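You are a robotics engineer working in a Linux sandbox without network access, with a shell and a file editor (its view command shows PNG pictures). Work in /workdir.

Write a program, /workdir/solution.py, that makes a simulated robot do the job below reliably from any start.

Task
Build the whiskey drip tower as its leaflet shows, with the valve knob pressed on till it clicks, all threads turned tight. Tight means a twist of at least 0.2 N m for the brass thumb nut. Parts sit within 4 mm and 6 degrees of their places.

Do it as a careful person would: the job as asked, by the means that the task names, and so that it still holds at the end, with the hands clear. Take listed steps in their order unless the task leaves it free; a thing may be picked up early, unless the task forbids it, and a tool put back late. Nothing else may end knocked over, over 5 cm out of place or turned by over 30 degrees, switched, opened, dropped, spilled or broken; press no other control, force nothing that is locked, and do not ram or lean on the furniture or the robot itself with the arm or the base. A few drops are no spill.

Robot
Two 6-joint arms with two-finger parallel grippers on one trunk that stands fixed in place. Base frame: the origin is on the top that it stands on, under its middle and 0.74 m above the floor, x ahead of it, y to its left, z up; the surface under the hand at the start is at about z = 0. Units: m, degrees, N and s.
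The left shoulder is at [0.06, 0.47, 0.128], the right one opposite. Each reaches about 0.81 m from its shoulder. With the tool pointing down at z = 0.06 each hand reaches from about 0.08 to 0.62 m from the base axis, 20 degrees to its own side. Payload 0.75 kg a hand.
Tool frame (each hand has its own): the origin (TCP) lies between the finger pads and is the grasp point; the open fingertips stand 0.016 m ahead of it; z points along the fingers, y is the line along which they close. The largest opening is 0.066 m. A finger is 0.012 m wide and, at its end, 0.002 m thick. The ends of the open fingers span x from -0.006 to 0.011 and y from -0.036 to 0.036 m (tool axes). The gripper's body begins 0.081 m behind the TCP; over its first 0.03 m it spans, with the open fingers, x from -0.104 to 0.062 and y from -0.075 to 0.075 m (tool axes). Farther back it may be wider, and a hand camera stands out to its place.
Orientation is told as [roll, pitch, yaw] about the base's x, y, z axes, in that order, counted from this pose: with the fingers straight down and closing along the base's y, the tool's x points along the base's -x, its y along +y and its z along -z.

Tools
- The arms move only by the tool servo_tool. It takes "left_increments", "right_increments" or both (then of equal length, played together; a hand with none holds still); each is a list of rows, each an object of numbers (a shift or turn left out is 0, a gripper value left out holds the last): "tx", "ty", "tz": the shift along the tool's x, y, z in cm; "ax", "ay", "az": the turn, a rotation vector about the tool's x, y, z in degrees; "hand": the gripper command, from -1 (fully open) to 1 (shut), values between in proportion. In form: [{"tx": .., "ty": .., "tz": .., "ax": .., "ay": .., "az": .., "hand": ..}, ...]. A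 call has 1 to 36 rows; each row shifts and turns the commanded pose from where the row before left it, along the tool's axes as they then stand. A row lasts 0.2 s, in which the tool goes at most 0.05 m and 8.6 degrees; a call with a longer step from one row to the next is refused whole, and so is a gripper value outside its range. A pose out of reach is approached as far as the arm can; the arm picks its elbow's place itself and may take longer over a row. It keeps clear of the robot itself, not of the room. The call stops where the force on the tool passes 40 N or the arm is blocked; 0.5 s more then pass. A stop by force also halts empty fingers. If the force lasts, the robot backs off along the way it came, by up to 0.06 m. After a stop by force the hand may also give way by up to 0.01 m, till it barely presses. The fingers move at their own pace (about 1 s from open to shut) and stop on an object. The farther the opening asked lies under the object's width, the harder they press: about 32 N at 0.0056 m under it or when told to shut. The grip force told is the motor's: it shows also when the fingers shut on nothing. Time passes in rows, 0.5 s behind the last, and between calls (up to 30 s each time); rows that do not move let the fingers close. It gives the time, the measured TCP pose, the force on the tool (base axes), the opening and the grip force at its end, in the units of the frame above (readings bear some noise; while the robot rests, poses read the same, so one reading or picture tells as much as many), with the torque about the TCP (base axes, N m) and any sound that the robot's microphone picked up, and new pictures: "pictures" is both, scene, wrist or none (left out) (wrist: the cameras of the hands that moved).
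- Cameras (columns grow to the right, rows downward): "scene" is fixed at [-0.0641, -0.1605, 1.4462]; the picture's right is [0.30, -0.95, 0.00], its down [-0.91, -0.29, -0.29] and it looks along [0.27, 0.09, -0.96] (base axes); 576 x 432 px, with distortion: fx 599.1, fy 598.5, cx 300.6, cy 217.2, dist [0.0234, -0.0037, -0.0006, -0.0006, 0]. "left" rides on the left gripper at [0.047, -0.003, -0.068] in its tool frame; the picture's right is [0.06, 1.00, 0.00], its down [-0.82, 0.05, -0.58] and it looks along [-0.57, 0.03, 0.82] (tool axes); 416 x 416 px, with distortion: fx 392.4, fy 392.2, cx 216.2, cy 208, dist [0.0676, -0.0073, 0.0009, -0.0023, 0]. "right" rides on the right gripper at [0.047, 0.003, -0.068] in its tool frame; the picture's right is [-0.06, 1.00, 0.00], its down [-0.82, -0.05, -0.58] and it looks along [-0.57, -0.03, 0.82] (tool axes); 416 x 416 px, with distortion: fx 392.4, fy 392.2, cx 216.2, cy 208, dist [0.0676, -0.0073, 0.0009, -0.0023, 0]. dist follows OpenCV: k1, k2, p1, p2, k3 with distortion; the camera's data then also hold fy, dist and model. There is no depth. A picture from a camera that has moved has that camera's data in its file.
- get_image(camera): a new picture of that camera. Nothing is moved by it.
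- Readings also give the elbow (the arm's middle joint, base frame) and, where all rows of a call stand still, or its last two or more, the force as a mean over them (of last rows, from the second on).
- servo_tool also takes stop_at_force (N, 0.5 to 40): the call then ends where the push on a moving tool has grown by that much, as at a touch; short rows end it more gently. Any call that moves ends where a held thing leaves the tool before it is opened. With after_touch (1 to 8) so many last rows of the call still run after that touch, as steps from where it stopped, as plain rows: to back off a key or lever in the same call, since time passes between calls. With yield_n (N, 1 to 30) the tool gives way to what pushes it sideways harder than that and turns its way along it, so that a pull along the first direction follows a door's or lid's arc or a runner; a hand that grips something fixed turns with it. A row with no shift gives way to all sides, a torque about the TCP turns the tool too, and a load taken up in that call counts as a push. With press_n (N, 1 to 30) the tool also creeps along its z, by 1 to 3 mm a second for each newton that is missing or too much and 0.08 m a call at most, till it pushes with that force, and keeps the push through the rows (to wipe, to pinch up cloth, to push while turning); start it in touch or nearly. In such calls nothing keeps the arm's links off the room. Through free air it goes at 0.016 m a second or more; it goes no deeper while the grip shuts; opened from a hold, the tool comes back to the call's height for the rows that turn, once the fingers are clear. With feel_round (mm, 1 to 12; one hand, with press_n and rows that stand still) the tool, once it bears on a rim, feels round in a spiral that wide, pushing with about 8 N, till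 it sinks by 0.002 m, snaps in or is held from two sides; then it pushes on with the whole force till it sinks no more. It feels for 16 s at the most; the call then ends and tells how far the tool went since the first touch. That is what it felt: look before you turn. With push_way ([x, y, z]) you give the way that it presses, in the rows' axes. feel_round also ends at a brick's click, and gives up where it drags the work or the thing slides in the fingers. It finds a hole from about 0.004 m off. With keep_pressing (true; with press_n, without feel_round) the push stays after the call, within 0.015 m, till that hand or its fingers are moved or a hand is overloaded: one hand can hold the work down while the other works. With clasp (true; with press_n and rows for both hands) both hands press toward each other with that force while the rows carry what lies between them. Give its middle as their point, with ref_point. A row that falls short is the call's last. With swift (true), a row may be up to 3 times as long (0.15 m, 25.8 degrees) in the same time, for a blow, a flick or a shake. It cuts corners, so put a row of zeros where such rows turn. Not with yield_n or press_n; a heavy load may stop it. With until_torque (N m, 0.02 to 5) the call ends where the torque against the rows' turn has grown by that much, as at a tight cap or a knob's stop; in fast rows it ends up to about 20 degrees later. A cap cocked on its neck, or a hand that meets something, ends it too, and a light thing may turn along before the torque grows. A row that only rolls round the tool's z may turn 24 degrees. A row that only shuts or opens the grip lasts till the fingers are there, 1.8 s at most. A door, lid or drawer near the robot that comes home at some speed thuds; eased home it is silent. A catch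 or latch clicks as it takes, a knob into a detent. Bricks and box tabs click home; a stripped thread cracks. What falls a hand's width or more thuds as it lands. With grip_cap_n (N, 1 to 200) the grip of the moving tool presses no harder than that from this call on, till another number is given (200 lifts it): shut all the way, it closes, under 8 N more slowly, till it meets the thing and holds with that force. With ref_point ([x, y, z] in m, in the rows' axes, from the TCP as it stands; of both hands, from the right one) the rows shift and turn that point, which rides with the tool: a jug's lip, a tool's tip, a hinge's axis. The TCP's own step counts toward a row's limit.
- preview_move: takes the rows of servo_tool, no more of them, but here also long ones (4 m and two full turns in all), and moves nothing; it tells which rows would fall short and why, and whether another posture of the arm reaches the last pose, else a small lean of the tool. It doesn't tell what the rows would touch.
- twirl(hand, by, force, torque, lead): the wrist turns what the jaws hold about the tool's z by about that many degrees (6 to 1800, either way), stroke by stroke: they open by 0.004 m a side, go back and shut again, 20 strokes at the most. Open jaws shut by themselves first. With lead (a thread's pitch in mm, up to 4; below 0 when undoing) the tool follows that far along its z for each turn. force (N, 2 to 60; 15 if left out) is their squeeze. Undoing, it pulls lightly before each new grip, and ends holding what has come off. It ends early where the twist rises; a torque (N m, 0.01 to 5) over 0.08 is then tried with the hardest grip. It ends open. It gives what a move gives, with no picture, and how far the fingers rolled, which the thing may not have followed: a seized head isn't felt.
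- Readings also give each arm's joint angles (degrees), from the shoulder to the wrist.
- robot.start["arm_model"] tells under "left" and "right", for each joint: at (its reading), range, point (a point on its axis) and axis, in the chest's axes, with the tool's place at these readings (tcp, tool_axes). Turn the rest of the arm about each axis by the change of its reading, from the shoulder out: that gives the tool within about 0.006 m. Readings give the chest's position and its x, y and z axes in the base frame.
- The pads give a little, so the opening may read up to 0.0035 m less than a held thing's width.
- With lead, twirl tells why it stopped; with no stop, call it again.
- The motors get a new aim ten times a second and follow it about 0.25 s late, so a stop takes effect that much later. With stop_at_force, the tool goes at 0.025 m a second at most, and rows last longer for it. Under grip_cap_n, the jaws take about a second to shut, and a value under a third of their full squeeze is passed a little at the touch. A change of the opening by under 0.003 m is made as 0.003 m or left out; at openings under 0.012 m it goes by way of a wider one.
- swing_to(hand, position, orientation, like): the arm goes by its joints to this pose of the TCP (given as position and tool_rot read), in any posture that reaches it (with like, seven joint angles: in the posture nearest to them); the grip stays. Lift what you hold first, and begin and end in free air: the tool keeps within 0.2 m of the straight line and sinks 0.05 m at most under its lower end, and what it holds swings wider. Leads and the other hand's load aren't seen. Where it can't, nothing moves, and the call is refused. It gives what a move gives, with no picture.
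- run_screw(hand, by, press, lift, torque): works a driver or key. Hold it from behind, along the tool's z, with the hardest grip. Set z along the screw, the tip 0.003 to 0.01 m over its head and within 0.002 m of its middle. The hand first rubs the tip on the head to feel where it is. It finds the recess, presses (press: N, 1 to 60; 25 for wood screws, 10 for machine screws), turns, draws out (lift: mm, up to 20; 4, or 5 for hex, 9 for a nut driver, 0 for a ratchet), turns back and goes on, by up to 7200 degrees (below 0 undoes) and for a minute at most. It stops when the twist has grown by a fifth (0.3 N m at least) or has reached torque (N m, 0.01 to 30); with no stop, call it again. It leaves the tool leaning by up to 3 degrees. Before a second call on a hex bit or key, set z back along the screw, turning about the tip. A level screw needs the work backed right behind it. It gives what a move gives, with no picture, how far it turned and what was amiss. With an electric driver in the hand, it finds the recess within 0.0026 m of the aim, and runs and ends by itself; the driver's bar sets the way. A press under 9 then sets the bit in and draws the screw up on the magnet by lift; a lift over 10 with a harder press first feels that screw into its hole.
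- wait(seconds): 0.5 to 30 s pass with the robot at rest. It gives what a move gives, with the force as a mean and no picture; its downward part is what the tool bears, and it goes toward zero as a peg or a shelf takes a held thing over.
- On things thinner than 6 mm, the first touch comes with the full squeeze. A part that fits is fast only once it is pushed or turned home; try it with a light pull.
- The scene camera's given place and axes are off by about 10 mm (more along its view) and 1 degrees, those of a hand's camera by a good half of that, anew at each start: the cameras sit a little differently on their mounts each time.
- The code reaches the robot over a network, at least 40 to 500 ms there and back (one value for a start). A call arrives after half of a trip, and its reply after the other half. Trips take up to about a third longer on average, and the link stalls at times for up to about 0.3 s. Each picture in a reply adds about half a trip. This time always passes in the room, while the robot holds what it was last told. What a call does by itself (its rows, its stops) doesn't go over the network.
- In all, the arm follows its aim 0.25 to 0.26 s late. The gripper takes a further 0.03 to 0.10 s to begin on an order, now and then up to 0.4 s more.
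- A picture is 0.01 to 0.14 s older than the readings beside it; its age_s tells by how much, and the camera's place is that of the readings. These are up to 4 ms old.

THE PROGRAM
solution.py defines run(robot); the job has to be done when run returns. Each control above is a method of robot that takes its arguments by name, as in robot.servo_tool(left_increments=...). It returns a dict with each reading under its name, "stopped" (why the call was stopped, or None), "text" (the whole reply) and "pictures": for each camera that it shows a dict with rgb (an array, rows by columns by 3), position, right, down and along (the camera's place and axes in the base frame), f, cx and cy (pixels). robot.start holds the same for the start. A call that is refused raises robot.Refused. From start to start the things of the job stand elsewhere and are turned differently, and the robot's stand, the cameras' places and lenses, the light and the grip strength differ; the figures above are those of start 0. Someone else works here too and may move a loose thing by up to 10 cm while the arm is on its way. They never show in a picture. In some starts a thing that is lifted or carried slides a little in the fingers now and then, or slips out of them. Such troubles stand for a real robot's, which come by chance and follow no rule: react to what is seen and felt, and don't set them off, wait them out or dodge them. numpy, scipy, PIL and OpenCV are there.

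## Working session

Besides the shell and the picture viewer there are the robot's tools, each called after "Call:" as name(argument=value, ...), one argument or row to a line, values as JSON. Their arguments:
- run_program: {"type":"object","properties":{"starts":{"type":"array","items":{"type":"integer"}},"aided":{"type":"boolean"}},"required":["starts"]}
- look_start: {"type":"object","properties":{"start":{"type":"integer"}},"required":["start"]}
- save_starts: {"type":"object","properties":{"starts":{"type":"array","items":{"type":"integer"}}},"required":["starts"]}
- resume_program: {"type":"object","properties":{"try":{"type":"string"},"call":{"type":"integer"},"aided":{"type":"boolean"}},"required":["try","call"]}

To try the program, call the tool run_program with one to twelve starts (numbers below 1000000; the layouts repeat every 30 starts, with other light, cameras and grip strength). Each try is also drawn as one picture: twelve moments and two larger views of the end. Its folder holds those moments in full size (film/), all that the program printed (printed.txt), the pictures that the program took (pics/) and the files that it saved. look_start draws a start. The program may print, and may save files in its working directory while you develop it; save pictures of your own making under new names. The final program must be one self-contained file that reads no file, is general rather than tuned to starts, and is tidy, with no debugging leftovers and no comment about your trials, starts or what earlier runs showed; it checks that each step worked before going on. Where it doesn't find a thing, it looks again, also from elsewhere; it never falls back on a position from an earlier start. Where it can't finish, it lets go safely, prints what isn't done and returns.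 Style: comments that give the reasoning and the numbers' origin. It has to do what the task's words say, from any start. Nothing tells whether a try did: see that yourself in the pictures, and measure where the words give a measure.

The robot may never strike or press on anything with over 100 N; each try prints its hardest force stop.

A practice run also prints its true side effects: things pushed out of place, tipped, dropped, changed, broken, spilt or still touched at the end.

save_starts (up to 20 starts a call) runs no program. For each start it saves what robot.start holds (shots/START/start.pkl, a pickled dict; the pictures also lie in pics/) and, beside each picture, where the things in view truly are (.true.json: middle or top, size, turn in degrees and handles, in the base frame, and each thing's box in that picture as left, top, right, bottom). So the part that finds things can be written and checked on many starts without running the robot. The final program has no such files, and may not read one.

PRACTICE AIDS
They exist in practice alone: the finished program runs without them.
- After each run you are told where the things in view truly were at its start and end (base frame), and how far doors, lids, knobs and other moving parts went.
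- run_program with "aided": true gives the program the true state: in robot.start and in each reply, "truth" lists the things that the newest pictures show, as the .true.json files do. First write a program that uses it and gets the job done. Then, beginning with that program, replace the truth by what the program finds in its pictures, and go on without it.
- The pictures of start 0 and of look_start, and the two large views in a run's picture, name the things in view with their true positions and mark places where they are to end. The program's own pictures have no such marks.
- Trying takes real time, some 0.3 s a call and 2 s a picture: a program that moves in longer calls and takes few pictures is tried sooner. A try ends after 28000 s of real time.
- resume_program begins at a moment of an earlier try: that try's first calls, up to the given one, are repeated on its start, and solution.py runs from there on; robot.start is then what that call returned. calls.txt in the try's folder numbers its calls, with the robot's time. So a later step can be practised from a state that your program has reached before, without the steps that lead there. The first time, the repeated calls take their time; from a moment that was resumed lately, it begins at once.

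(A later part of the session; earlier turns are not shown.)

Call:
run_program(
  starts=[210,213,214,217,218,219,221,222,224,225],
)

```text
start 210: the program ran to its end; ended at 3372 s after 1580 calls; force stops 0; side effects: none; picture: runs/052_start210/film.png
truly, at the start (base frame, m): tower foot middle [0.407, 0.013, 0.125], turned -86.0 degrees; catch flask middle [0.223, -0.374, 0.039], turned 129.0 degrees; short copper spacer middle [0.275, 0.175, 0.052], turned -90.0 degrees; long black spacer middle [0.325, 0.2, 0.062], turned -90.0 degrees; short copper spacer middle [0.275, 0.225, 0.052], turned -90.0 degrees; long black spacer middle [0.325, 0.25, 0.062], turned -90.0 degrees; short copper spacer middle [0.275, 0.275, 0.052], turned -90.0 degrees; long black spacer middle [0.325, 0.3, 0.062], turned -90.0 degrees; walnut tower deck middle [0.458, 0.366, 0.024], turned -90.0 degrees; walnut tower deck middle [0.458, 0.214, 0.024], turned -90.0 degrees; clear spice jar middle [0.164, -0.242, 0.035], turned 119.0 degrees; stem filter middle [0.201, -0.002, 0.039], turned -81.0 degrees; spice basket middle [0.302, -0.145, 0.036], turned 157.0 degrees; drip spreader middle [0.638, -0.372, 0.008], turned -95.0 degrees; amber whiskey tank middle [0.179, -0.106, 0.041], turned -107.0 degrees; valve rod middle [0.49, -0.27, 0.057], turned -90.0 degrees
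truly, at the end (base frame, m): tower foot middle [0.41, 0.014, 0.125], turned -86.0 degrees; short copper spacer middle [0.361, 0.066, 0.062], turned -113.0 degrees; long black spacer middle [0.36, 0.066, 0.168], turned -107.0 degrees; short copper spacer middle [0.369, -0.044, 0.062], turned -147.0 degrees; long black spacer middle [0.368, -0.043, 0.168], turned -148.0 degrees; walnut tower deck middle [0.411, 0.015, 0.11], turned -86.0 degrees; walnut tower deck middle [0.412, 0.015, 0.226], turned -86.0 degrees; clear spice jar middle [0.403, 0.015, 0.127], turned -177.0 degrees; spice basket middle [0.404, 0.016, 0.15], turned 93.0 degrees; amber whiskey tank middle [0.405, 0.015, 0.249], turned -81.0 degrees; valve rod middle [0.405, 0.015, 0.268], turned -103.0 degrees; tank lid middle [0.405, 0.016, 0.292], turned -53.0 degrees; brass thumb nut middle [0.369, -0.044, 0.237], turned -87.0 degrees; brass thumb nut middle [0.459, 0.018, 0.237], turned -30.0 degrees; brass thumb nut middle [0.361, 0.066, 0.237], turned -100.0 degrees; valve knob middle [0.405, 0.015, 0.313], turned -89.0 degrees
The drip tower is built.

start 213: the program ran to its end; ended at 4317 s after 2121 calls; force stops 1, the hardest at 44 N; side effects: none; picture: runs/052_start213/film.png
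truly, at the start (base frame, m): tower foot middle [0.375, 0.01, 0.125], turned -90.0 degrees; catch flask middle [0.092, -0.178, 0.034], turned 109.0 degrees; short copper spacer middle [0.275, 0.175, 0.052], turned -90.0 degrees; long black spacer middle [0.325, 0.2, 0.062], turned -90.0 degrees; short copper spacer middle [0.275, 0.225, 0.052], turned -90.0 degrees; long black spacer middle [0.325, 0.25, 0.062], turned -90.0 degrees; short copper spacer middle [0.275, 0.275, 0.052], turned -90.0 degrees; long black spacer middle [0.325, 0.3, 0.062], turned -90.0 degrees; walnut tower deck middle [0.458, 0.366, 0.024], turned -90.0 degrees; walnut tower deck middle [0.458, 0.214, 0.024], turned -90.0 degrees; clear spice jar middle [0.215, -0.029, 0.035], turned -83.0 degrees; stem filter middle [0.502, -0.043, 0.039], turned 116.0 degrees; spice basket middle [0.556, -0.341, 0.033], turned 72.0 degrees; drip spreader middle [0.39, -0.353, 0.016], turned -141.0 degrees; amber whiskey tank middle [0.402, -0.22, 0.052], turned -23.0 degrees; valve rod middle [0.49, -0.27, 0.057], turned -90.0 degrees
truly, at the end (base frame, m): tower foot middle [0.379, 0.012, 0.125], turned -92.0 degrees; short copper spacer middle [0.336, 0.069, 0.062], turned -112.0 degrees; long black spacer middle [0.336, 0.069, 0.168], turned -115.0 degrees; short copper spacer middle [0.332, -0.041, 0.062], turned -163.0 degrees; long black spacer middle [0.331, -0.041, 0.168], turned -163.0 degrees; walnut tower deck middle [0.382, 0.012, 0.11], turned -92.0 degrees; walnut tower deck middle [0.381, 0.013, 0.226], turned -92.0 degrees; amber whiskey tank middle [0.374, 0.013, 0.249], turned 38.0 degrees; valve rod middle [0.521, -0.232, 0.057], turned -70.0 degrees; tank lid middle [0.423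, -0.491, 0.01], turned -75.0 degrees; brass thumb nut middle [0.336, 0.069, 0.237], turned -43.0 degrees; brass thumb nut middle [0.429, 0.01, 0.237], turned -84.0 degrees; brass thumb nut middle [0.331, -0.041, 0.237], turned -127.0 degrees; valve knob middle [0.337, -0.348, 0.017], turned -97.0 degrees; tower frame board middle [0.39, 0.29, 0.017], turned -90.0 degrees; tower glass board middle [0.422, -0.246, 0.016], turned -82.0 degrees
Giving up: no grasp suits the valve rod
Not done: valve rod, tank lid, black valve knob

start 214: the program ran to its end; ended at 3178 s after 1685 calls; force stops 0; side effects: none; picture: runs/052_start214/film.png
truly, at the start (base frame, m): tower foot middle [0.349, 0.004, 0.125], turned -80.0 degrees; catch flask middle [0.305, -0.213, 0.042], turned -25.0 degrees; short copper spacer middle [0.248, 0.208, 0.052], turned -86.0 degrees; long black spacer middle [0.292, 0.286, 0.062], turned -86.0 degrees; long black spacer middle [0.289, 0.336, 0.062], turned -86.0 degrees; walnut tower deck middle [0.416, 0.411, 0.024], turned -86.0 degrees; walnut tower deck middle [0.427, 0.259, 0.024], turned -86.0 degrees; clear spice jar middle [0.39, -0.17, 0.045], turned -90.0 degrees; stem filter middle [0.394, -0.331, 0.047], turned 135.0 degrees; spice basket middle [0.568, -0.295, 0.032], turned -145.0 degrees; drip spreader middle [0.152, -0.063, 0.008], turned 133.0 degrees; amber whiskey tank middle [0.079, -0.185, 0.041], turned -169.0 degrees; valve rod middle [0.49, -0.27, 0.057], turned -90.0 degrees; tank lid middle [0.359, -0.496, 0.01], turned 90.0 degrees; brass thumb nut middle [0.642, 0.27, 0.008], turned 143.0 degrees; brass thumb nut middle [0.136, 0.059, 0.008], turned 60.0 degrees
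truly, at the end (base frame, m): tower foot middle [0.355, 0.012, 0.125], turned -75.0 degrees; catch flask middle [0.35, 0.01, 0.052], turned 6.0 degrees; short copper spacer middle [0.403, 0.025, 0.062], turned 167.0 degrees; long black spacer middle [0.403, 0.025, 0.168], turned 163.0 degrees; short copper spacer middle [0.297, 0.053, 0.062], turned -116.0 degrees; long black spacer middle [0.297, 0.053, 0.168], turned -118.0 degrees; short copper spacer middle [0.326, -0.053, 0.062], turned -147.0 degrees; long black spacer middle [0.326, -0.053, 0.168], turned -146.0 degrees; walnut tower deck middle [0.358, 0.013, 0.226], turned -75.0 degrees; walnut tower deck middle [0.358, 0.013, 0.11], turned -75.0 degrees; clear spice jar middle [0.351, 0.012, 0.127], turned -52.0 degrees; spice basket middle [0.351, 0.013, 0.15], turned -108.0 degrees; drip spreader middle [0.351, 0.013, 0.186], turned 117.0 degrees; amber whiskey tank middle [0.35, 0.011, 0.249], turned 94.0 degrees; valve rod middle [0.35, 0.011, 0.268], turned -75.0 degrees; tank lid middle [0.35, 0.011, 0.292], turned -145.0 degrees
The drip tower is built.

start 217: the program ran to its end; ended at 3221 s after 1664 calls; force stops 0; side effects: none; picture: runs/052_start217/film.png
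truly, at the start (base frame, m): tower foot middle [0.369, 0.011, 0.125], turned -87.0 degrees; catch flask middle [0.259, -0.189, 0.042], turned 158.0 degrees; short copper spacer middle [0.218, 0.176, 0.052], turned -94.0 degrees; long black spacer middle [0.27, 0.198, 0.062], turned -94.0 degrees; short copper spacer middle [0.221, 0.226, 0.052], turned -94.0 degrees; long black spacer middle [0.273, 0.248, 0.062], turned -94.0 degrees; short copper spacer middle [0.225, 0.276, 0.052], turned -94.0 degrees; walnut tower deck middle [0.413, 0.354, 0.024], turned -94.0 degrees; walnut tower deck middle [0.403, 0.203, 0.024], turned -94.0 degrees; clear spice jar middle [0.518, -0.324, 0.043], turned -97.0 degrees; stem filter middle [0.349, -0.131, 0.047], turned 177.0 degrees; spice basket middle [0.533, -0.407, 0.036], turned -26.0 degrees; drip spreader middle [0.109, -0.337, 0.008], turned -162.0 degrees; amber whiskey tank middle [0.226, -0.011, 0.041], turned -83.0 degrees; valve rod middle [0.49, -0.27, 0.057], turned -90.0 degrees; tank lid middle [0.476, -0.189, 0.018], turned -88.0 degrees
truly, at the end (base frame, m): tower foot middle [0.37, 0.015, 0.125], turned -87.0 degrees; short copper spacer middle [0.322, 0.067, 0.062], turned -116.0 degrees; long black spacer middle [0.322, 0.068, 0.168], turned -112.0 degrees; short copper spacer middle [0.328, -0.043, 0.062], turned -172.0 degrees; long black spacer middle [0.328, -0.042, 0.168], turned -165.0 degrees; walnut tower deck middle [0.372, 0.016, 0.11], turned -87.0 degrees; walnut tower deck middle [0.372, 0.015, 0.226], turned -87.0 degrees; amber whiskey tank middle [0.364, 0.016, 0.249], turned -72.0 degrees; valve rod middle [0.364, 0.015, 0.268], turned -84.0 degrees; tank lid middle [0.364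, 0.015, 0.292], turned -83.0 degrees; brass thumb nut middle [0.322, 0.067, 0.237], turned 4.0 degrees; brass thumb nut middle [0.328, -0.043, 0.237], turned 106.0 degrees; brass thumb nut middle [0.42, 0.017, 0.237], turned 2.0 degrees; valve knob middle [0.364, 0.014, 0.313], turned 67.0 degrees; tower frame board middle [0.341, 0.283, 0.017], turned -94.0 degrees; tower glass board middle [0.39, -0.27, 0.016], turned -90.0 degrees
The drip tower is built.

start 218: the program ran to its end; ended at 3072 s after 1620 calls; force stops 0; side effects: none; picture: runs/052_start218/film.png
truly, at the start (base frame, m): tower foot middle [0.381, 0.018, 0.125], turned -77.0 degrees; catch flask middle [0.371, -0.329, 0.042], turned 47.0 degrees; short copper spacer middle [0.275, 0.175, 0.052], turned -90.0 degrees; long black spacer middle [0.325, 0.2, 0.062], turned -90.0 degrees; long black spacer middle [0.325, 0.25, 0.062], turned -90.0 degrees; short copper spacer middle [0.275, 0.275, 0.052], turned -90.0 degrees; long black spacer middle [0.325, 0.3, 0.062], turned -90.0 degrees; walnut tower deck middle [0.458, 0.366, 0.024], turned -90.0 degrees; walnut tower deck middle [0.458, 0.214, 0.024], turned -90.0 degrees; clear spice jar middle [0.39, -0.17, 0.045], turned -90.0 degrees; stem filter middle [0.095, -0.124, 0.039], turned 119.0 degrees; spice basket middle [0.253, -0.364, 0.036], turned 91.0 degrees; drip spreader middle [0.492, -0.398, 0.016], turned 144.0 degrees; amber whiskey tank middle [0.154, 0.061, 0.041], turned -67.0 degrees; valve rod middle [0.49, -0.27, 0.057], turned -90.0 degrees; tank lid middle [0.367, -0.419, 0.018], turned -73.0 degrees
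truly, at the end (base frame, m): tower foot middle [0.382, 0.019, 0.125], turned -76.0 degrees; catch flask middle [0.376, 0.017, 0.052], turned 102.0 degrees; long black spacer middle [0.431, 0.03, 0.168], turned 179.0 degrees; short copper spacer middle [0.326, 0.061, 0.062], turned -134.0 degrees; short copper spacer middle [0.352, -0.046, 0.062], turned -128.0 degrees; long black spacer middle [0.352, -0.046, 0.168], turned 174.0 degrees; walnut tower deck middle [0.385, 0.019, 0.11], turned -76.0 degrees; walnut tower deck middle [0.384, 0.02, 0.226], turned -76.0 degrees; amber whiskey tank middle [0.376, 0.017, 0.249], turned -23.0 degrees; valve rod middle [0.376, 0.016, 0.268], turned -91.0 degrees; tank lid middle [0.376, 0.016, 0.292], turned 33.0 degrees; brass thumb nut middle [0.352, -0.045, 0.237], turned -140.0 degrees; brass thumb nut middle [0.431, 0.031, 0.237], turned -154.0 degrees; valve knob middle [0.375, 0.015, 0.313], turned 173.0 degrees; tower frame board middle [0.39, 0.29, 0.017], turned -90.0 degrees; tower glass board middle [0.39, -0.27, 0.016], turned -90.0 degrees
The drip tower is built.

start 219: the program ran to its end; ended at 3641 s after 1665 calls; force stops 0; side effects: none; picture: runs/052_start219/film.png
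truly, at the start (base frame, m): tower foot middle [0.225, 0.007, 0.125], turned 2.0 degrees; catch flask middle [0.242, -0.35, 0.042], turned -155.0 degrees; short copper spacer middle [0.275, 0.175, 0.052], turned -90.0 degrees; long black spacer middle [0.325, 0.2, 0.062], turned -90.0 degrees; short copper spacer middle [0.275, 0.225, 0.052], turned -90.0 degrees; long black spacer middle [0.325, 0.25, 0.062], turned -90.0 degrees; short copper spacer middle [0.275, 0.275, 0.052], turned -90.0 degrees; long black spacer middle [0.325, 0.3, 0.062], turned -90.0 degrees; walnut tower deck middle [0.458, 0.366, 0.024], turned -90.0 degrees; walnut tower deck middle [0.458, 0.214, 0.024], turned -90.0 degrees; clear spice jar middle [0.449, -0.05, 0.035], turned 14.0 degrees; stem filter middle [0.44, -0.215, 0.047], turned -132.0 degrees; spice basket middle [0.612, -0.325, 0.028], turned -1.0 degrees; drip spreader middle [0.222, -0.467, 0.008], turned 83.0 degrees; amber whiskey tank middle [0.276, -0.205, 0.049], turned -3.0 degrees; valve rod middle [0.49, -0.27, 0.057], turned -90.0 degrees
truly, at the end (base frame, m): tower foot middle [0.224, 0.008, 0.125], turned 2.0 degrees; short copper spacer middle [0.171, -0.039, 0.062], turned -162.0 degrees; long black spacer middle [0.17, -0.039, 0.168], turned -162.0 degrees; walnut tower deck middle [0.224, 0.011, 0.11], turned 2.0 degrees; walnut tower deck middle [0.223, 0.011, 0.226], turned 2.0 degrees; amber whiskey tank middle [0.223, 0.005, 0.249], turned -24.0 degrees; valve rod middle [0.223, 0.005, 0.268], turned -35.0 degrees; tank lid middle [0.222, 0.005, 0.292], turned 161.0 degrees; brass thumb nut middle [0.28, -0.035, 0.237], turned 10.0 degrees; brass thumb nut middle [0.17, -0.039, 0.237],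 turned -69.0 degrees; brass thumb nut middle [0.222, 0.058, 0.237], turned 39.0 degrees; valve knob middle [0.222, 0.005, 0.313], turned 14.0 degrees; tower frame board middle [0.39, 0.29, 0.017], turned -90.0 degrees; tower glass board middle [0.39, -0.27, 0.016], turned -90.0 degrees
The drip tower is built.

start 221: the program ran to its end; ended at 3643 s after 1624 calls; force stops 0; side effects: none; picture: runs/052_start221/film.png
truly, at the start (base frame, m): tower foot middle [0.392, 0.02, 0.125], turned 13.0 degrees; catch flask middle [0.173, 0.089, 0.034], turned 167.0 degrees; short copper spacer middle [0.275, 0.175, 0.052], turned -90.0 degrees; long black spacer middle [0.325, 0.2, 0.062], turned -90.0 degrees; short copper spacer middle [0.275, 0.225, 0.052], turned -90.0 degrees; long black spacer middle [0.325, 0.25, 0.062], turned -90.0 degrees; short copper spacer middle [0.275, 0.275, 0.052], turned -90.0 degrees; long black spacer middle [0.325, 0.3, 0.062], turned -90.0 degrees; walnut tower deck middle [0.458, 0.366, 0.024], turned -90.0 degrees; walnut tower deck middle [0.458, 0.214, 0.024], turned -90.0 degrees; clear spice jar middle [0.326, -0.143, 0.043], turned 17.0 degrees; stem filter middle [0.499, -0.404, 0.047], turned 6.0 degrees; spice basket middle [0.168, -0.239, 0.028], turned 12.0 degrees; drip spreader middle [0.17, -0.366, 0.008], turned 59.0 degrees; amber whiskey tank middle [0.183, -0.119, 0.041], turned 88.0 degrees; valve rod middle [0.49, -0.27, 0.057], turned -90.0 degrees
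truly, at the end (base frame, m): tower foot middle [0.394, 0.02, 0.125], turned 13.0 degrees; short copper spacer middle [0.351, -0.037, 0.062], turned -133.0 degrees; long black spacer middle [0.35, -0.037, 0.168], turned -144.0 degrees; long black spacer middle [0.458, -0.011, 0.168], turned 169.0 degrees; walnut tower deck middle [0.394, 0.022, 0.11], turned 13.0 degrees; walnut tower deck middle [0.392, 0.022, 0.226], turned 13.0 degrees; amber whiskey tank middle [0.393, 0.014, 0.249], turned 110.0 degrees; valve rod middle [0.394, 0.014, 0.268], turned -22.0 degrees; tank lid middle [0.394, 0.014, 0.292], turned 74.0 degrees; brass thumb nut middle [0.382, 0.069, 0.237], turned 13.0 degrees; brass thumb nut middle [0.457, -0.011, 0.237], turned 172.0 degrees; brass thumb nut middle [0.35, -0.036, 0.237], turned -41.0 degrees; valve knob middle [0.394, 0.015, 0.313], turned 38.0 degrees; tower frame board middle [0.39, 0.29, 0.017], turned -90.0 degrees; tower glass board middle [0.39, -0.27, 0.016], turned -90.0 degrees
The drip tower is built.

start 222: the program ran to its end; ended at 3747 s after 1979 calls; force stops 0; side effects: none; picture: runs/052_start222/film.png
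truly, at the start (base frame, m): tower foot middle [0.413, 0.002, 0.125], turned 100.0 degrees; catch flask middle [0.662, -0.233, 0.034], turned -101.0 degrees; short copper spacer middle [0.258, 0.175, 0.052], turned -93.0 degrees; long black spacer middle [0.309, 0.197, 0.062], turned -93.0 degrees; short copper spacer middle [0.261, 0.225, 0.052], turned -93.0 degrees; long black spacer middle [0.312, 0.247, 0.062], turned -93.0 degrees; short copper spacer middle [0.263, 0.275, 0.052], turned -93.0 degrees; long black spacer middle [0.315, 0.297, 0.062], turned -93.0 degrees; walnut tower deck middle [0.45, 0.356, 0.024], turned -93.0 degrees; walnut tower deck middle [0.443, 0.204, 0.024], turned -93.0 degrees; clear spice jar middle [0.446, -0.181, 0.043], turned 81.0 degrees; stem filter middle [0.108, -0.03, 0.039], turned 135.0 degrees; spice basket middle [0.333, -0.489, 0.028], turned 19.0 degrees; drip spreader middle [0.161, -0.286, 0.008], turned 24.0 degrees; amber whiskey tank middle [0.248, 0.01, 0.041], turned -134.0 degrees; valve rod middle [0.49, -0.27, 0.057], turned -90.0 degrees
truly, at the end (base frame, m): tower foot middle [0.416, 0.007, 0.125], turned 101.0 degrees; catch flask middle [0.42, 0.008, 0.052], turned -80.0 degrees; short copper spacer middle [0.367, -0.003, 0.062], turned -141.0 degrees; long black spacer middle [0.367, -0.003, 0.168], turned -126.0 degrees; short copper spacer middle [0.471, -0.038, 0.062], turned -69.0 degrees; long black spacer middle [0.471, -0.037, 0.168], turned -48.0 degrees; short copper spacer middle [0.449, 0.07, 0.062], turned -153.0 degrees; long black spacer middle [0.45, 0.07, 0.168], turned -147.0 degrees; walnut tower deck middle [0.413, 0.007, 0.11], turned 102.0 degrees; walnut tower deck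 middle [0.414, 0.006, 0.226], turned 101.0 degrees; clear spice jar middle [0.421, 0.01, 0.127], turned 108.0 degrees; stem filter middle [0.42, 0.01, 0.157], turned 80.0 degrees; spice basket middle [0.42, 0.01, 0.15], turned 75.0 degrees; drip spreader middle [0.419, 0.01, 0.186], turned 125.0 degrees; amber whiskey tank middle [0.42, 0.007, 0.249], turned -152.0 degrees; valve rod middle [0.42, 0.007, 0.268], turned -40.0 degrees
The drip tower is built.

start 224: the program ran to its end; ended at 3719 s after 1759 calls; force stops 0; side effects: none; picture: runs/052_start224/film.png
truly, at the start (base frame, m): tower foot middle [0.385, 0.014, 0.125], turned -22.0 degrees; catch flask middle [0.272, -0.146, 0.042], turned 178.0 degrees; short copper spacer middle [0.275, 0.175, 0.052], turned -90.0 degrees; long black spacer middle [0.325, 0.2, 0.062], turned -90.0 degrees; long black spacer middle [0.325, 0.25, 0.062], turned -90.0 degrees; short copper spacer middle [0.275, 0.275, 0.052], turned -90.0 degrees; long black spacer middle [0.325, 0.3, 0.062], turned -90.0 degrees; walnut tower deck middle [0.458, 0.366, 0.024], turned -90.0 degrees; walnut tower deck middle [0.458, 0.214, 0.024], turned -90.0 degrees; clear spice jar middle [0.415, -0.474, 0.035], turned -90.0 degrees; stem filter middle [0.121, -0.255, 0.039], turned -168.0 degrees; spice basket middle [0.392, -0.332, 0.036], turned -12.0 degrees; drip spreader middle [0.531, -0.432, 0.014], turned 38.0 degrees; amber whiskey tank middle [0.147, -0.02, 0.041], turned -38.0 degrees; valve rod middle [0.49, -0.27, 0.057], turned -90.0 degrees; tank lid middle [0.585, -0.294, 0.01], turned -1.0 degrees
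truly, at the end (base frame, m): tower foot middle [0.387, 0.013, 0.125], turned -25.0 degrees; long black spacer middle [0.408, 0.059, 0.168], turned -130.0 degrees; short copper spacer middle [0.318, -0.005, 0.062], turned -133.0 degrees; long black spacer middle [0.318, -0.005, 0.168], turned -126.0 degrees; walnut tower deck middle [0.388, 0.016, 0.11], turned -25.0 degrees; walnut tower deck middle [0.387, 0.016, 0.226], turned -25.0 degrees; amber whiskey tank middle [0.384, 0.008, 0.249], turned 19.0 degrees; valve rod middle [0.384, 0.008, 0.268], turned -93.0 degrees; tank lid middle [0.384, 0.008, 0.292], turned 5.0 degrees; brass thumb nut middle [0.408, 0.059, 0.237], turned -63.0 degrees; brass thumb nut middle [0.318, -0.004, 0.237], turned 101.0 degrees; valve knob middle [0.384, 0.008, 0.313], turned -122.0 degrees; tower frame board middle [0.39, 0.29, 0.017], turned -90.0 degrees; tower glass board middle [0.39, -0.27, 0.016], turned -90.0 degrees
The drip tower is built.

start 225: the program ran to its end; ended at 4524 s after 2163 calls; force stops 0; side effects: none; picture: runs/052_start225/film.png
truly, at the start (base frame, m): tower foot middle [0.383, 0.002, 0.125], turned 180.0 degrees; catch flask middle [0.301, -0.246, 0.042], turned -65.0 degrees; short copper spacer middle [0.275, 0.175, 0.052], turned -90.0 degrees; long black spacer middle [0.325, 0.2, 0.062], turned -90.0 degrees; short copper spacer middle [0.275, 0.225, 0.052], turned -90.0 degrees; long black spacer middle [0.325, 0.25, 0.062], turned -90.0 degrees; short copper spacer middle [0.275, 0.275, 0.052], turned -90.0 degrees; long black spacer middle [0.325, 0.3, 0.062], turned -90.0 degrees; walnut tower deck middle [0.458, 0.366, 0.024], turned -90.0 degrees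; walnut tower deck middle [0.458, 0.214, 0.024], turned -90.0 degrees; clear spice jar middle [0.652, -0.341, 0.035], turned 167.0 degrees; stem filter middle [0.556, -0.248, 0.044], turned -124.0 degrees; spice basket middle [0.204, -0.293, 0.028], turned -48.0 degrees; drip spreader middle [0.529, -0.468, 0.008], turned 88.0 degrees; amber whiskey tank middle [0.226, 0.048, 0.041], turned -122.0 degrees; valve rod middle [0.49, -0.27, 0.057], turned -90.0 degrees
truly, at the end (base frame, m): tower foot middle [0.389, 0.001, 0.125], turned 176.0 degrees; catch flask middle [0.389, 0.006, 0.052], turned -21.0 degrees; short copper spacer middle [0.386, -0.048, 0.062], turned -133.0 degrees; long black spacer middle [0.386, -0.049, 0.168], turned -147.0 degrees; short copper spacer middle [0.448, 0.042, 0.062], turned 155.0 degrees; short copper spacer middle [0.338, 0.05, 0.062], turned -159.0 degrees; long black spacer middle [0.338, 0.05, 0.168], turned -135.0 degrees; walnut tower deck middle [0.39, -0.001, 0.11], turned 176.0 degrees; walnut tower deck middle [0.389, -0.001, 0.226], turned 176.0 degrees; clear spice jar middle [0.39, 0.008, 0.127], turned -124.0 degrees; stem filter middle [0.39, 0.009, 0.157], turned -155.0 degrees; spice basket middle [0.39, 0.009, 0.15], turned 81.0 degrees; drip spreader middle [0.39, 0.009, 0.186], turned 156.0 degrees; amber whiskey tank middle [0.39, 0.006, 0.249], turned -153.0 degrees; valve rod middle [0.403, 0.003, 0.272], turned -31.0 degrees; tank lid middle [0.348, -0.334, 0.018], turned 65.0 degrees
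Giving up: no grasp suits the valve rod
Not done: valve rod, tank lid, black valve knob
```

```bash
cd /workdir; cp solution.py sol_052.py; ls runs/052_start213 runs/052_start213/film; ls runs/052_start213/pics | wc -l; ls runs/052_start225/pics | wc -l; cat pv.py; head -5 runs/052_start213/calls.txt; grep -v "servo_tool$\|get_image" runs/052_start213/calls.txt | tail -30
```

```text
runs/052_start213:
calls.txt
film
film.png
pics
printed.txt
solution.py

runs/052_start213/film:
00_0s.png
01_80s.png
02_145s.png
03_366s.png
04_647s.png
05_1107s.png
06_1370s.png
07_1880s.png
08_2316s.png
09_3157s.png
10_3693s.png
11_4317s.png
1012
1032
# pv.py run crop scale n...: rows of debug shots, cropped about their middles
import cv2,numpy as np,glob,sys
r=sorted(glob.glob('/workdir/runs/%s*'%sys.argv[1]))[-1]+'/dbg/';h=int(sys.argv[2])//2;s=float(sys.argv[3])
rows=[]
for n in sys.argv[4:]:
    row=[]
    for k in n.split('+'):
        im=cv2.imread(glob.glob(r+'%03d_*.jpg'%int(k))[0]);row+=[im[250-h:250+h,500*i+250-h:500*i+250+h] for i in range(im.shape[1]//500)]
    rows.append(cv2.resize(np.hstack(row),None,fx=s,fy=s,interpolation=cv2.INTER_CUBIC))
w=max(x.shape[1] for x in rows)
cv2.imwrite('/workdir/v/a.png',np.vstack([np.pad(x,((0,0),(0,w-x.shape[1]),(0,0))) for x in rows]))
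1 2.0 s servo_tool
2 3.0 s servo_tool
3 6.4 s servo_tool
4 8.9 s servo_tool
5 12.1 s servo_tool
671 1351.2 s wait
1846 3631.5 s wait
1860 3663.1 s wait
1878 3698.1 s wait
2077 4129.8 s wait
2088 4176.7 s wait
2099 4223.8 s wait
2110 4270.2 s wait
2121 4316.8 s wait
```

View /workdir/runs/052_start213/film.png

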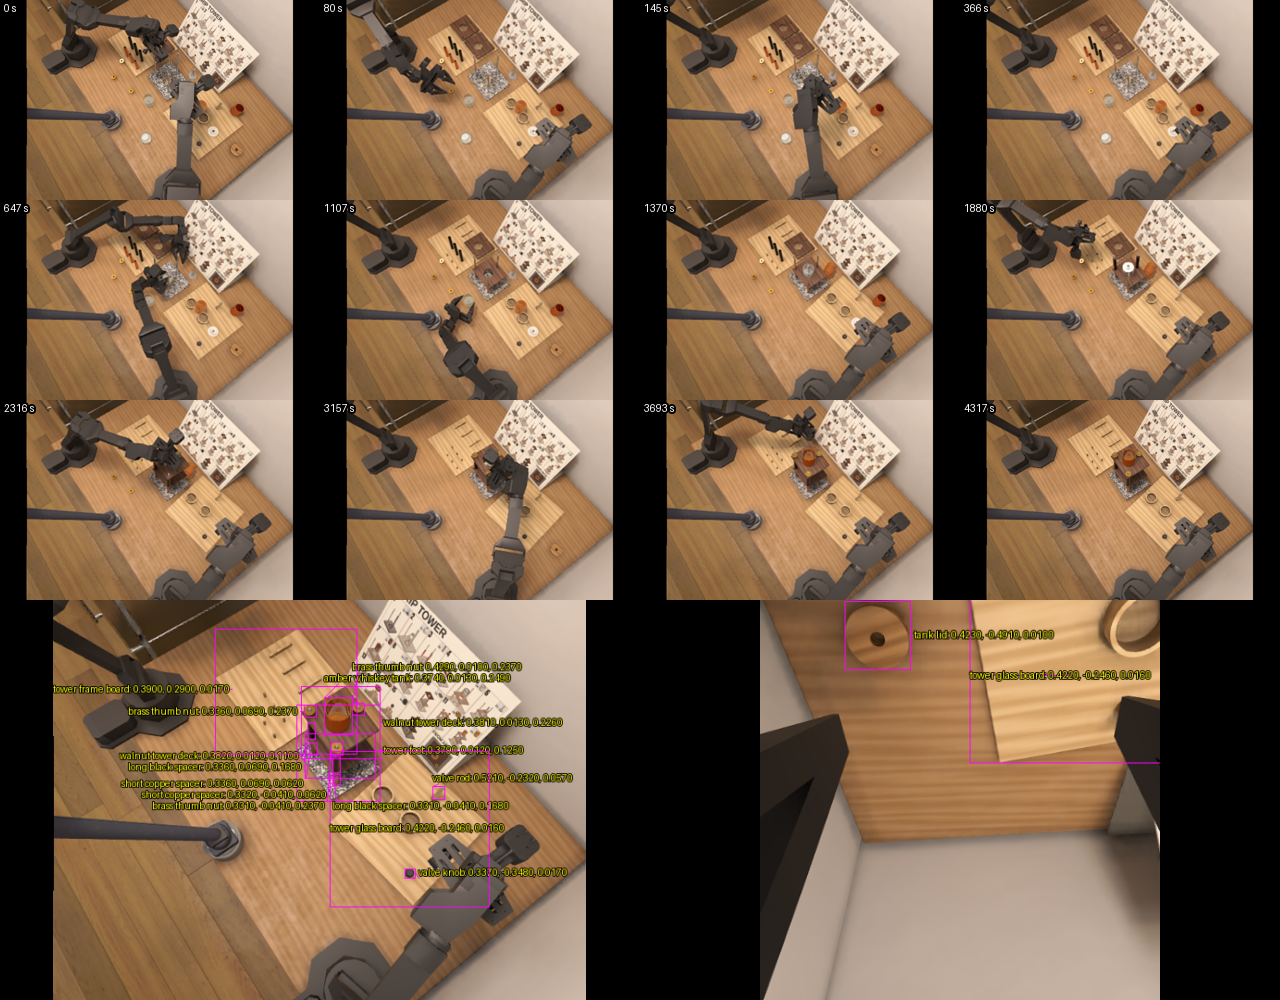

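View /workdir/runs/052_start225/film.png

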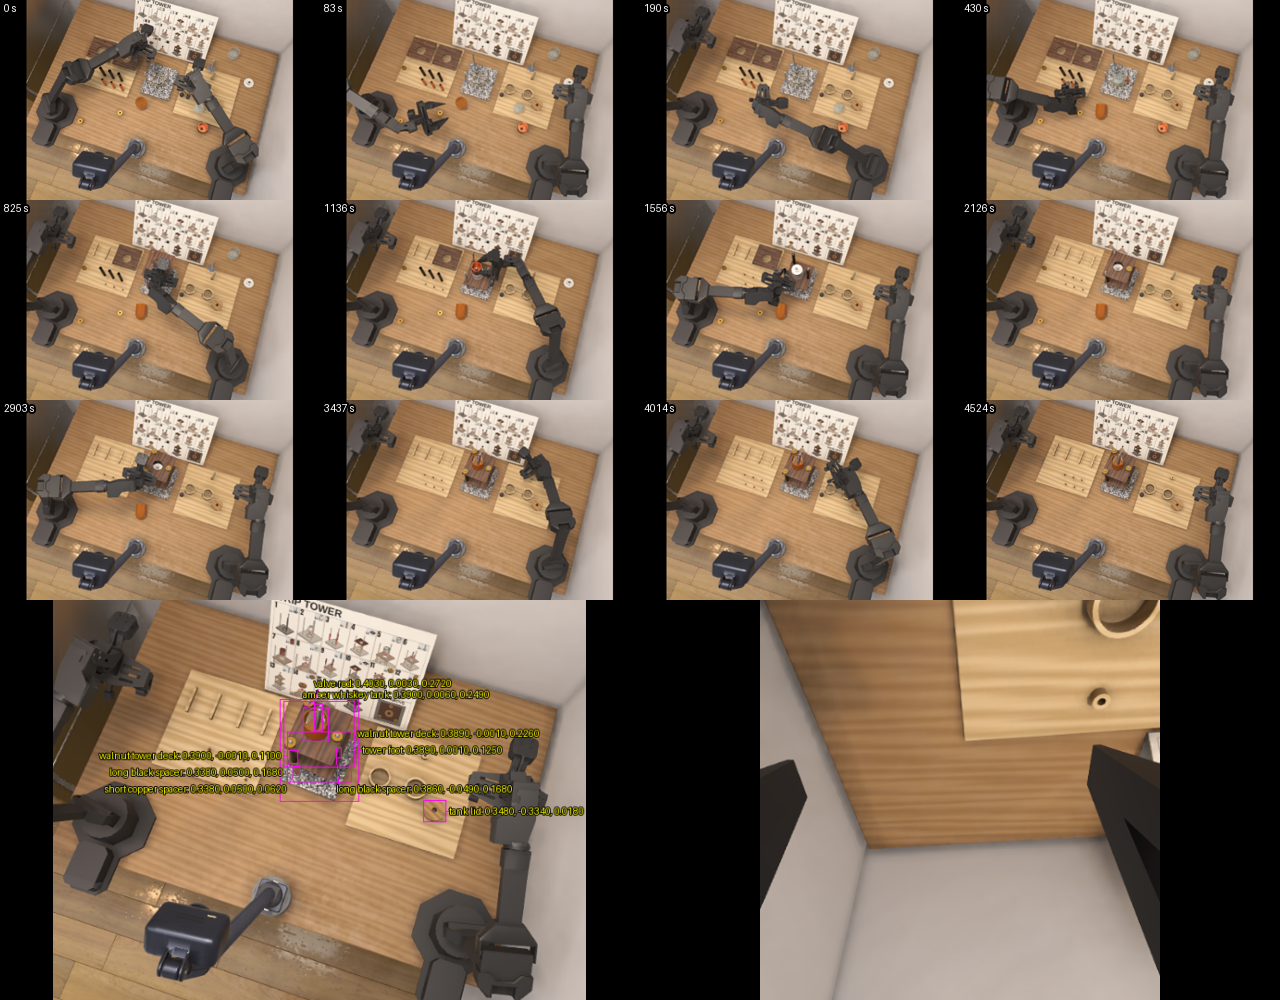

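```bash
cd /workdir && ls runs/052_start213/pics | tail -8; cat runs/052_start213/pics/$(ls runs/052_start213/pics | grep json | tail -1); sed -n 1815,1885p runs/052_start213/calls.txt | tr '\n' ';'; echo;  grep -v "servo_tool$\|get_image" runs/052_start225/calls.txt | tail -30
```

```text
979_left.json
979_left.png
992_left.json
992_left.png
997_right.json
997_right.png
999_right.json
999_right.png
{"position": [0.4914, -0.1056, 0.2747], "right": [-0.1478, -0.6377, -0.756], "down": [-0.3044, -0.6979, 0.6483], "along": [-0.941, 0.3259, -0.0909], "f": 392.4, "cx": 216.2, "cy": 208.0, "fy": 392.2, "dist": [0.0676, -0.0073, 0.0009, -0.0023, 0], "model": "radial", "age_s": 0.036}1815 3547.6 s servo_tool;1816 3549.9 s servo_tool;1817 3552.1 s servo_tool;1818 3554.3 s servo_tool;1819 3556.5 s servo_tool;1820 3558.1 s servo_tool;1821 3561.9 s servo_tool;1822 3563.4 s servo_tool;1823 3564.4 s servo_tool;1824 3566.2 s servo_tool;1825 3566.3 s get_image;1826 3569.3 s servo_tool;1827 3569.4 s get_image;1828 3577.4 s servo_tool;1829 3579.0 s servo_tool;1830 3579.1 s get_image;1831 3587.8 s servo_tool;1832 3591.1 s servo_tool;1833 3605.0 s servo_tool;1834 3605.1 s get_image;1835 3609.9 s servo_tool;1836 3610.0 s get_image;1837 3614.1 s servo_tool;1838 3615.8 s servo_tool;1839 3618.8 s servo_tool;1840 3618.9 s get_image;1841 3621.5 s servo_tool;1842 3621.6 s get_image;1843 3625.7 s servo_tool;1844 3625.8 s get_image;1845 3629.9 s servo_tool;1846 3631.5 s wait;1847 3635.0 s servo_tool;1848 3635.1 s get_image;1849 3640.2 s servo_tool;1850 3640.3 s get_image;1851 3645.9 s servo_tool;1852 3647.2 s servo_tool;1853 3650.2 s servo_tool;1854 3650.4 s get_image;1855 3652.9 s servo_tool;1856 3653.0 s get_image;1857 3657.2 s servo_tool;1858 3657.3 s get_image;1859 3661.4 s servo_tool;1860 3663.1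 s wait;1861 3666.5 s servo_tool;1862 3666.6 s get_image;1863 3671.4 s servo_tool;1864 3671.5 s get_image;1865 3677.0 s servo_tool;1866 3678.3 s servo_tool;1867 3681.4 s servo_tool;1868 3681.5 s get_image;1869 3683.0 s servo_tool;1870 3685.6 s servo_tool;1871 3685.7 s get_image;1872 3686.8 s servo_tool;1873 3689.1 s servo_tool;1874 3691.3 s servo_tool;1875 3693.5 s servo_tool;1876 3695.2 s servo_tool;1877 3696.4 s servo_tool;1878 3698.1 s wait;1879 3699.5 s servo_tool;1880 3701.3 s servo_tool;1881 3705.4 s servo_tool;1882 3709.0 s servo_tool;1883 3709.1 s get_image;1884 3711.1 s servo_tool;1885 3711.2 s get_image;
219 433.8 s wait
1648 3230.5 s wait
1901 3802.3 s wait
2108 4281.9 s wait
2119 4331.4 s wait
2130 4379.6 s wait
2141 4427.8 s wait
2152 4476.1 s wait
2163 4524.0 s wait
```

```bash
cd /workdir && cat src/m_plan.py
```

```text
# ---------------------------------------------------------------- choosing a grasp

LEANS = (8, 16, 24, 31, 38, 44, 50, 57, 64, 72, 80, 90)     # degrees between the fingers and a part's axis


class Grasp:
    """A way to hold a part: the pads close on `width` at `point` (part's axes, mm), `ahead` of the TCP."""

    def __init__(self, point, heading, lean, width, ahead, cost, play):
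        self.tool = frame(np.array(point) * MM, leaning(heading * DEG, lean * DEG)) @ frame((0, 0, -ahead * MM))
        self.width, self.lean, self.cost = width * MM, lean, cost
        self.opening = min(OPEN, self.width + play * MM)


def grasps(*grips, steepest=80, plays=(15,)):
    """Grasps at all leans for grips given as (point, heading, width, ahead, cost); the fingers open `plays` wider."""
    leans = [side * lean for lean in LEANS for side in (1, -1) if lean <= steepest]
    return [Grasp(point, heading, lean, width, ahead, cost + ((abs(lean) - 45) / 35) ** 2 + (15 - play) / 6, play)
            for point, heading, width, ahead, cost in grips for lean in leans for play in plays]


def across(width, height, ahead, cost=0.0):
    return (0, 0, height), 0, width, ahead, cost


# Squat parts go between the very fingertips, whose lowest corner is then about 8 mm under the given height.
# A deck is taken by the web between its big hole and an edge.
GRASPS = {
    FLASK: grasps(across(29.6, 63, 10), across(56, 24, 9, 1)),
    SHORT: grasps(across(16, 76, 6), across(16, 62, 6, 0.2), across(16, 46, 6, 0.6), across(16, 62, 12.5, 2)),
    LONG: grasps(across(16, 96, 6), across(16, 80, 6), across(16, 62, 6, 0.2), across(16, 46, 6, 0.6),
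                 across(16, 72, 12.5, 2)),
    DECK: grasps(*[(point, heading + back, width, 13, 0) for back in (0, 180) for point, heading, width in (
        ((0, -39.3, 7), 0, 29.4), ((0, 46.8, 7), 0, 44.4), ((46.3, 0, 7), 90, 43.4), ((-46.3, 0, 7), 90, 43.4))],
        steepest=50),
    JAR: grasps(across(58, 61, 9), across(58, 48, 8, 0.2)),
    FILTER: grasps(across(12, 69, 9), across(12, 58, 8, 0.3), across(12, 58, 12, 1.5), across(12, 42, 11, 2)),
    BASKET: grasps(across(49.4, 51.5, 11)),
    SPREADER: grasps(across(24, 13.5, 12), plays=(15, 8)),
    NUT: grasps(across(25.6, 10.5, 11), across(25.6, 15, 12, 1.5), plays=(15, 8)),
    TANK: grasps(across(58, 72, 9), across(58, 58, 8, 0.2)),
    VALVE: grasps(across(12, 77, 10), across(12, 79, 13, 2)),
    LID: grasps(across(58, 16.5, 12)),
    KNOB: grasps(across(22, 10.5, 11), across(22, 15, 12, 1.5), plays=(15, 8)),
}
SPINS = turn_pose(np.arange(0, 360, 7.5) * DEG)


@functools.cache
def makeshift_grasps(shape):
    """Ways to take a part that has tipped over, only to lay it on its side in the open: by its widest piece from
    its lower end, or a short one from end to end."""
    radius, middle = shape.widest
    height = max((shape.height - middle[2]) / MM, 10.5)
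    choices = grasps(across(2 * radius / MM, height, 10.5), steepest=90, plays=(15, 8))
    for grasp in choices:
        grasp.tool = shape.overturned @ grasp.tool
    for lean, play in itertools.product((90, -90), (15, 8)) if shape in STUBBY else ():
        choices.append(Grasp(shape.middle / MM, 0, lean, shape.height / MM, 11, 2 + (15 - play) / 6, play))
        choices[-1].tool = choices[-1].tool @ turn_pose(math.pi / 2)
    return choices


def tools_at(pose, shape, choices):
    """Tool poses (grasps x turns) for a part at a pose; a round part may be taken from any side."""
    if shape.round and tilt_of(pose) > 5 * DEG:
        # The turns count from the one that has the fingers closing level.
        pose = pose @ turn_pose(math.atan2(pose[2, 1], pose[2, 0]))
    return pose @ (SPINS if shape.round else SPINS[:1]) @ np.array([grasp.tool for grasp in choices])[:, None]


def course_cost(room, arm, courses, openings, without, cost=None):
    """The worst crowding over several stacks of tool poses (grasps x turns), skipping what is ruled out already."""
    joints = [arm.joints_for(tools) for tools in courses]
    cost = np.zeros(joints[0].shape[:-1]) if cost is None else cost.copy()
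    for before, after in zip(joints[:1] + joints, joints):
        cost[~arm.in_range(after) | (abs(after - before).max(-1) > 70 * DEG)] = np.inf
    for postures in joints:
        for opening in np.unique(openings):
            left = np.isfinite(cost) & (openings == opening)[:, None]
            if left.any():
                cost[left] = np.maximum(cost[left], room.crowding(arm, postures[left], opening, without))
    return cost


class Place:
    """Where a load is put: its pose, how far over that it comes near something, and how far it is left to fall."""

    def __init__(self, pose, entry=0.0, fall=0.0, final=False):
        self.pose, self.entry, self.fall, self.final = pose, entry, fall, final


class Plan:
    def __init__(self, cost=np.inf, part=None, arm=None, grasp=None, place=None):
        self.cost, self.part, self.arm, self.grasp, self.place = cost, part, arm, grasp, place


def cheapest(plans):
    return min(plans, key=lambda plan: plan.cost, default=Plan())


LIFT = 0.04         # takes a part out of a stand or holder, and over the small parts around it
RUN_IN = 0.045      # the straight last piece of the way to a grasp


class Planner(Bench):
    def __init__(self, robot):
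        super().__init__(robot)
        self.failed = []    # the plans that went wrong at the present step

    def loose(self, shape):
        return [part for part in self.room.parts if part.shape is shape and not part.fitted]

    def lift_for(self, part, pose):
        """How far a part is taken straight up; one that is caught on the tower goes up until it is off it."""
        stem = [each.pose[2, 3] + each.shape.height for each in self.room.known()
                if each.fitted and distances(carry(pose, [(0, 0, 0), *part.shape.bores * (1, 1, 0)]), each.shape.solids(
                    each.pose)).min() < 0]
        return max([LIFT] + [top + 0.015 - pose[2, 3] for top in stem])

    def pick_costs(self, arm, part, pose, choices):
        tools = tools_at(pose, part.shape, choices)
        courses = [tools, tools @ frame((0, 0, -0.02)), tools @ frame((0, 0, -RUN_IN))]
        openings = np.array([grasp.opening for grasp in choices])
        cost = course_cost(self.room, arm, courses, openings, [part])
        courses = [raised(tools, share * self.lift_for(part, pose)) for share in (0, 0.5, 1)]
        return tools, course_cost(self.room, arm, courses, openings, [part], cost)

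    def place_costs(self, arm, part, place, choices):
        tools = tools_at(place.pose, part.shape, choices)
        widths = np.array([grasp.width for grasp in choices])
        cost = course_cost(self.room, arm, [raised(tools, place.fall)], np.minimum(widths + 8 * MM, OPEN), [part])
        top = place.entry + 0.026
        heights = np.linspace(place.fall, top, 2 + int((top - place.fall) / 0.015))
        return tools, course_cost(self.room, arm, [raised(tools, height) for height in heights], widths, [part], cost)

    def lays(self, shape, on_side):
        """The poses, over a spot, in which a part may be put down for a while."""
        if not shape.round:
            return turn_pose(yaw_of(self.foot.pose) + np.arange(4) * math.pi / 2)
        if shape is not VALVE and not on_side:
            return np.eye(4)[None]
        # The spreader cannot stand on its thin rim, so it is let go leaning to the way that it is to fall.
        tipped = frame(rotation=turn(1, (72 if shape is SPREADER else 90) * DEG)) @ frame(-shape.middle)
        return turn_pose(np.arange(6) * 60 * DEG) @ raised(tipped, -carry(tipped, shape.skin)[:, 2].min())

    def free_places(self, part, on_side=False):
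        """Roomy spots, well apart, where a part can be put down for a while; a pointed one may go into a ring stand."""
        others, places, lays = self.room.known(), [], self.lays(part.shape, on_side)
        if part.shape in (JAR, TANK) and not on_side:
            places = [Place(raised(stand.pose, 1.4 * MM), 0.022) for stand in others if stand.shape is STAND
                      and all(length((each.middle - stand.middle)[:2]) > 0.057
                              for each in others if each.shape.round and each is not stand)]
        spots = np.array([(x, y, 0) for x in np.arange(0.1, 0.6, 0.02) for y in np.arange(-0.45, 0.46, 0.02)])
        off_trays = self.room.off_trays(spots)
        spots[off_trays < 0, 2] = TRAY_TOP
        solids = [solid for each in others for solid in each.shape.solids(each.pose)]
        solids += self.room.fixed[1:] + self.room.pegs
        # A round part needs a disc of free table, a deck a square, which is taken as 4 x 4 small discs.
        radius = disc = max(part.shape.radius, length(carry(lays[0], part.shape.skin)[:, :2]).max())
        discs = np.zeros((1, 3))
        if not part.shape.round:
            radius, disc = 0.075, 0.024
            discs = carry(lays[0], [(x, y, 0) for x, y in itertools.product(np.linspace(-0.052, 0.052, 4), repeat=2)])
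        room = distances(spots + np.vstack([discs + 0.012 * UP, discs + 0.06 * UP])[:, None], solids).min(0) - disc
        worth = np.minimum(room, 0.07) - 0.05 * length(spots - (0.28, 0, 0))
        worth[(room < 0.015) | ((off_trays > -0.6 * radius) & (off_trays < radius + 0.012))] = -1
        for _ in range(7 if len(lays) == 1 else 4):
            spot = spots[worth.argmax()]
            places += [Place(frame(spot) @ lay) for lay in lays if worth.max() > -1]
            worth[length(spots - spot) < 0.1] = -1
        return places

    def picks(self, part, pose, choices):
        """For each arm, the cost of each grasp on a part at a pose."""
        return {arm: self.pick_costs(arm, part, pose, choices)[1].min(1) for arm in self.arms}

    def endings(self, part, place, choices):
        return {arm: self.place_costs(arm, part, place, choices)[1].min(1) for arm in self.arms}

    def plan_with(self, part, place, choices, picks, endings, extra=0.0):
        """The best arm and grasp; those like the ones that have failed at this step are shunned."""
        costs = {arm: picks[arm] + endings[arm] + extra + [grasp.cost + sum(
            4 * math.exp(-((plan.grasp.lean - grasp.lean) / 15) ** 2) for plan in self.failed if plan.arm is arm)
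            for grasp in choices] for arm in self.arms}
        return cheapest(Plan(cost.min(), part, arm, choices[cost.argmin()], place) for arm, cost in costs.items())

    def plan_aside(self, part, on_side=False):
        """The best way to move a part to a free spot; only one that has tipped over is ever laid on its side."""
        if on_side and not tipped_over(part):
            return Plan()
        choices = makeshift_grasps(part.shape) if on_side else GRASPS[part.shape]
        picks = self.picks(part, part.pose, choices)
        return cheapest(self.plan_with(part, spot, choices, picks, self.endings(part, spot, choices), 5 * on_side)
                        for spot in self.free_places(part, on_side))

    def ease_of(self, part, without=(), choices=None):
        """The cost of the best grasp on a part as it lies, or as it would lie without some other parts."""
        choices, parts = choices or GRASPS[part.shape], self.room.parts
        self.room.parts = [each for each in parts if each not in without]
        costs = np.array(list(self.picks(part, part.pose, choices).values())) + [grasp.cost for grasp in choices]
        self.room.parts = parts
        return costs.min()

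    def take_handier_end(self, spacer):
        """Either end of a lying spacer may count as its top."""
        pose, ease = spacer.pose, self.ease_of(spacer)
        spacer.pose = pose @ spacer.shape.overturned
        if self.ease_of(spacer) > ease - 0.5:
            spacer.pose = pose

    def plan_clearing(self, part):
        """A plan to move one of the fewest neighbours that have to go before a part is easy to take."""
        choices = GRASPS[part.shape] + (makeshift_grasps(part.shape) if tipped_over(part) else [])
        near = sorted((other for other in self.room.parts if other.shape in GRASPS and not other.fitted
                       and 0 < length(other.middle - part.middle) < 0.17),
                      key=lambda other: -length(other.middle - part.middle))
        ease = self.ease_of(part, near, choices)
        for other in list(near):
            fewer = [each for each in near if each is not other]
            if self.ease_of(part, fewer, choices) <= ease + 3:
                near = fewer
        plan = cheapest(self.plan_aside(other) for other in near)
        plan.cost += ease + 6 + 2 * len(near)
        return plan

    def choose(self, step):
        """The best first move toward a step: to the seat, or to a spot from which the part can be taken better."""
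        loose, choices, spots, best = self.loose(step.shape), GRASPS[step.shape], None, Plan()
        for part in loose:
            if part.shape in SPACERS and abs(part.pose[2, 2]) < 0.25:
                self.take_handier_end(part)
        starts = {part: self.picks(part, part.pose, choices) for part in loose}
        # Letting a part slide down the last piece counts against a plan, as does putting it down in between.
        for fall, penalty in ((0, 0), (0.012, 3), (0.03, 6), (0.06, 14)):
            if best.cost < penalty + 2 or fall and fall > min(step.gates) - 0.008:
                continue
            seat, first = Place(self.seat_of(step), step.clear, fall, final=True), next(iter(starts))
            ending = self.endings(first, seat, choices)
            best = cheapest([best] + [self.plan_with(part, seat, choices, picks, ending, penalty)
                                      for part, picks in starts.items()])
            if best.cost > min(cost.min() for cost in ending.values()) + penalty + 4:
                spots = spots or [(spot, self.picks(first, spot.pose, choices), self.endings(first, spot, choices))
                                  for spot in self.free_places(first)]
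                for spot, again, setting in spots:
                    onward = self.plan_with(first, seat, choices, again, ending, penalty + 1).cost
                    best = cheapest([best] + [self.plan_with(part, spot, choices, picks, setting, onward)
                                              for part, picks in starts.items()])
        if best.cost > 8:
            best = cheapest([best] + [self.plan_aside(part, on_side=True) for part in loose
                                      if self.failed or self.ease_of(part) > 7])
        if best.cost > 11:
            best = cheapest([best] + [self.plan_clearing(part) for part in loose])
        if not np.isfinite(best.cost):
            raise NoWay("no grasp suits the %s" % step.shape.name)
        return best

    def hemmed_in(self, part, steps):
        """A plan to move a part away, if it would be hard to take once the given steps are done."""
        self.room.unseen = [solid for step in steps for solid in step.shape.solids(self.seat_of(step))]
        later = self.ease_of(part)
        self.room.unseen = []
        plan = cheapest(self.plan_aside(part, on_side) for on_side in (False, True) if later > 7)
        return plan if plan.cost < later - 2 else None

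    def seat_of(self, step):
        return self.foot.pose @ frame(step.spot)

    def best_tool(self, arm, place):
        """The tool's pose and its cost with the load, as it is held, at a place."""
        held = copy.copy(arm.grasp)
        held.tool = inverse(arm.hold)
        tools, cost = self.place_costs(arm, arm.load, place, [held])
        # Of the turns that a round load allows, one near the present posture is preferred.
        best = np.argmin(cost + 0.3 * np.nan_to_num(abs(arm.joints_for(tools) - arm.joints).max(-1)))
        return tools[0, best], cost[0, best]
```

```bash
cd /workdir && cat > sheet.py <<'EOF'
# sheet.py run t0 t1 [size] [cols]: the program's own pictures between two robot times
import sys,glob,cv2,numpy as np,os
r=sorted(glob.glob('/workdir/runs/%s*'%sys.argv[1]))[-1];t0,t1=map(float,sys.argv[2:4]);s=int(sys.argv[4]) if len(sys.argv)>4 else 208;cols=int(sys.argv[5]) if len(sys.argv)>5 else 8
calls={int(l.split()[0]):float(l.split()[1]) for l in open(r+'/calls.txt') if l[0].isdigit()}
ims=[]
for f in sorted(glob.glob(r+'/pics/*.png'),key=lambda f:int(os.path.basename(f).split('_')[0])):
    n=int(os.path.basename(f).split('_')[0]);t=calls.get(n,0)
    if t0<=t<=t1:
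        im=cv2.resize(cv2.imread(f),(s,s),interpolation=cv2.INTER_AREA);cv2.putText(im,'%d %.0f %s'%(n,t,f.split('_')[-1][0]),(2,12),0,.42,(0,255,255),1);ims.append(im)
ims+=[ims[0]*0]*(-len(ims)%cols)
cv2.imwrite('/workdir/v/a.png',np.vstack([np.hstack(ims[i:i+cols]) for i in range(0,len(ims),cols)]));print(len(ims))
EOF
python3 sheet.py 052_start213 3380 3800 200 8; cp v/a.png v/b.png; python3 sheet.py 052_start225 3150 3950 160 10
```

```text
40
140
```

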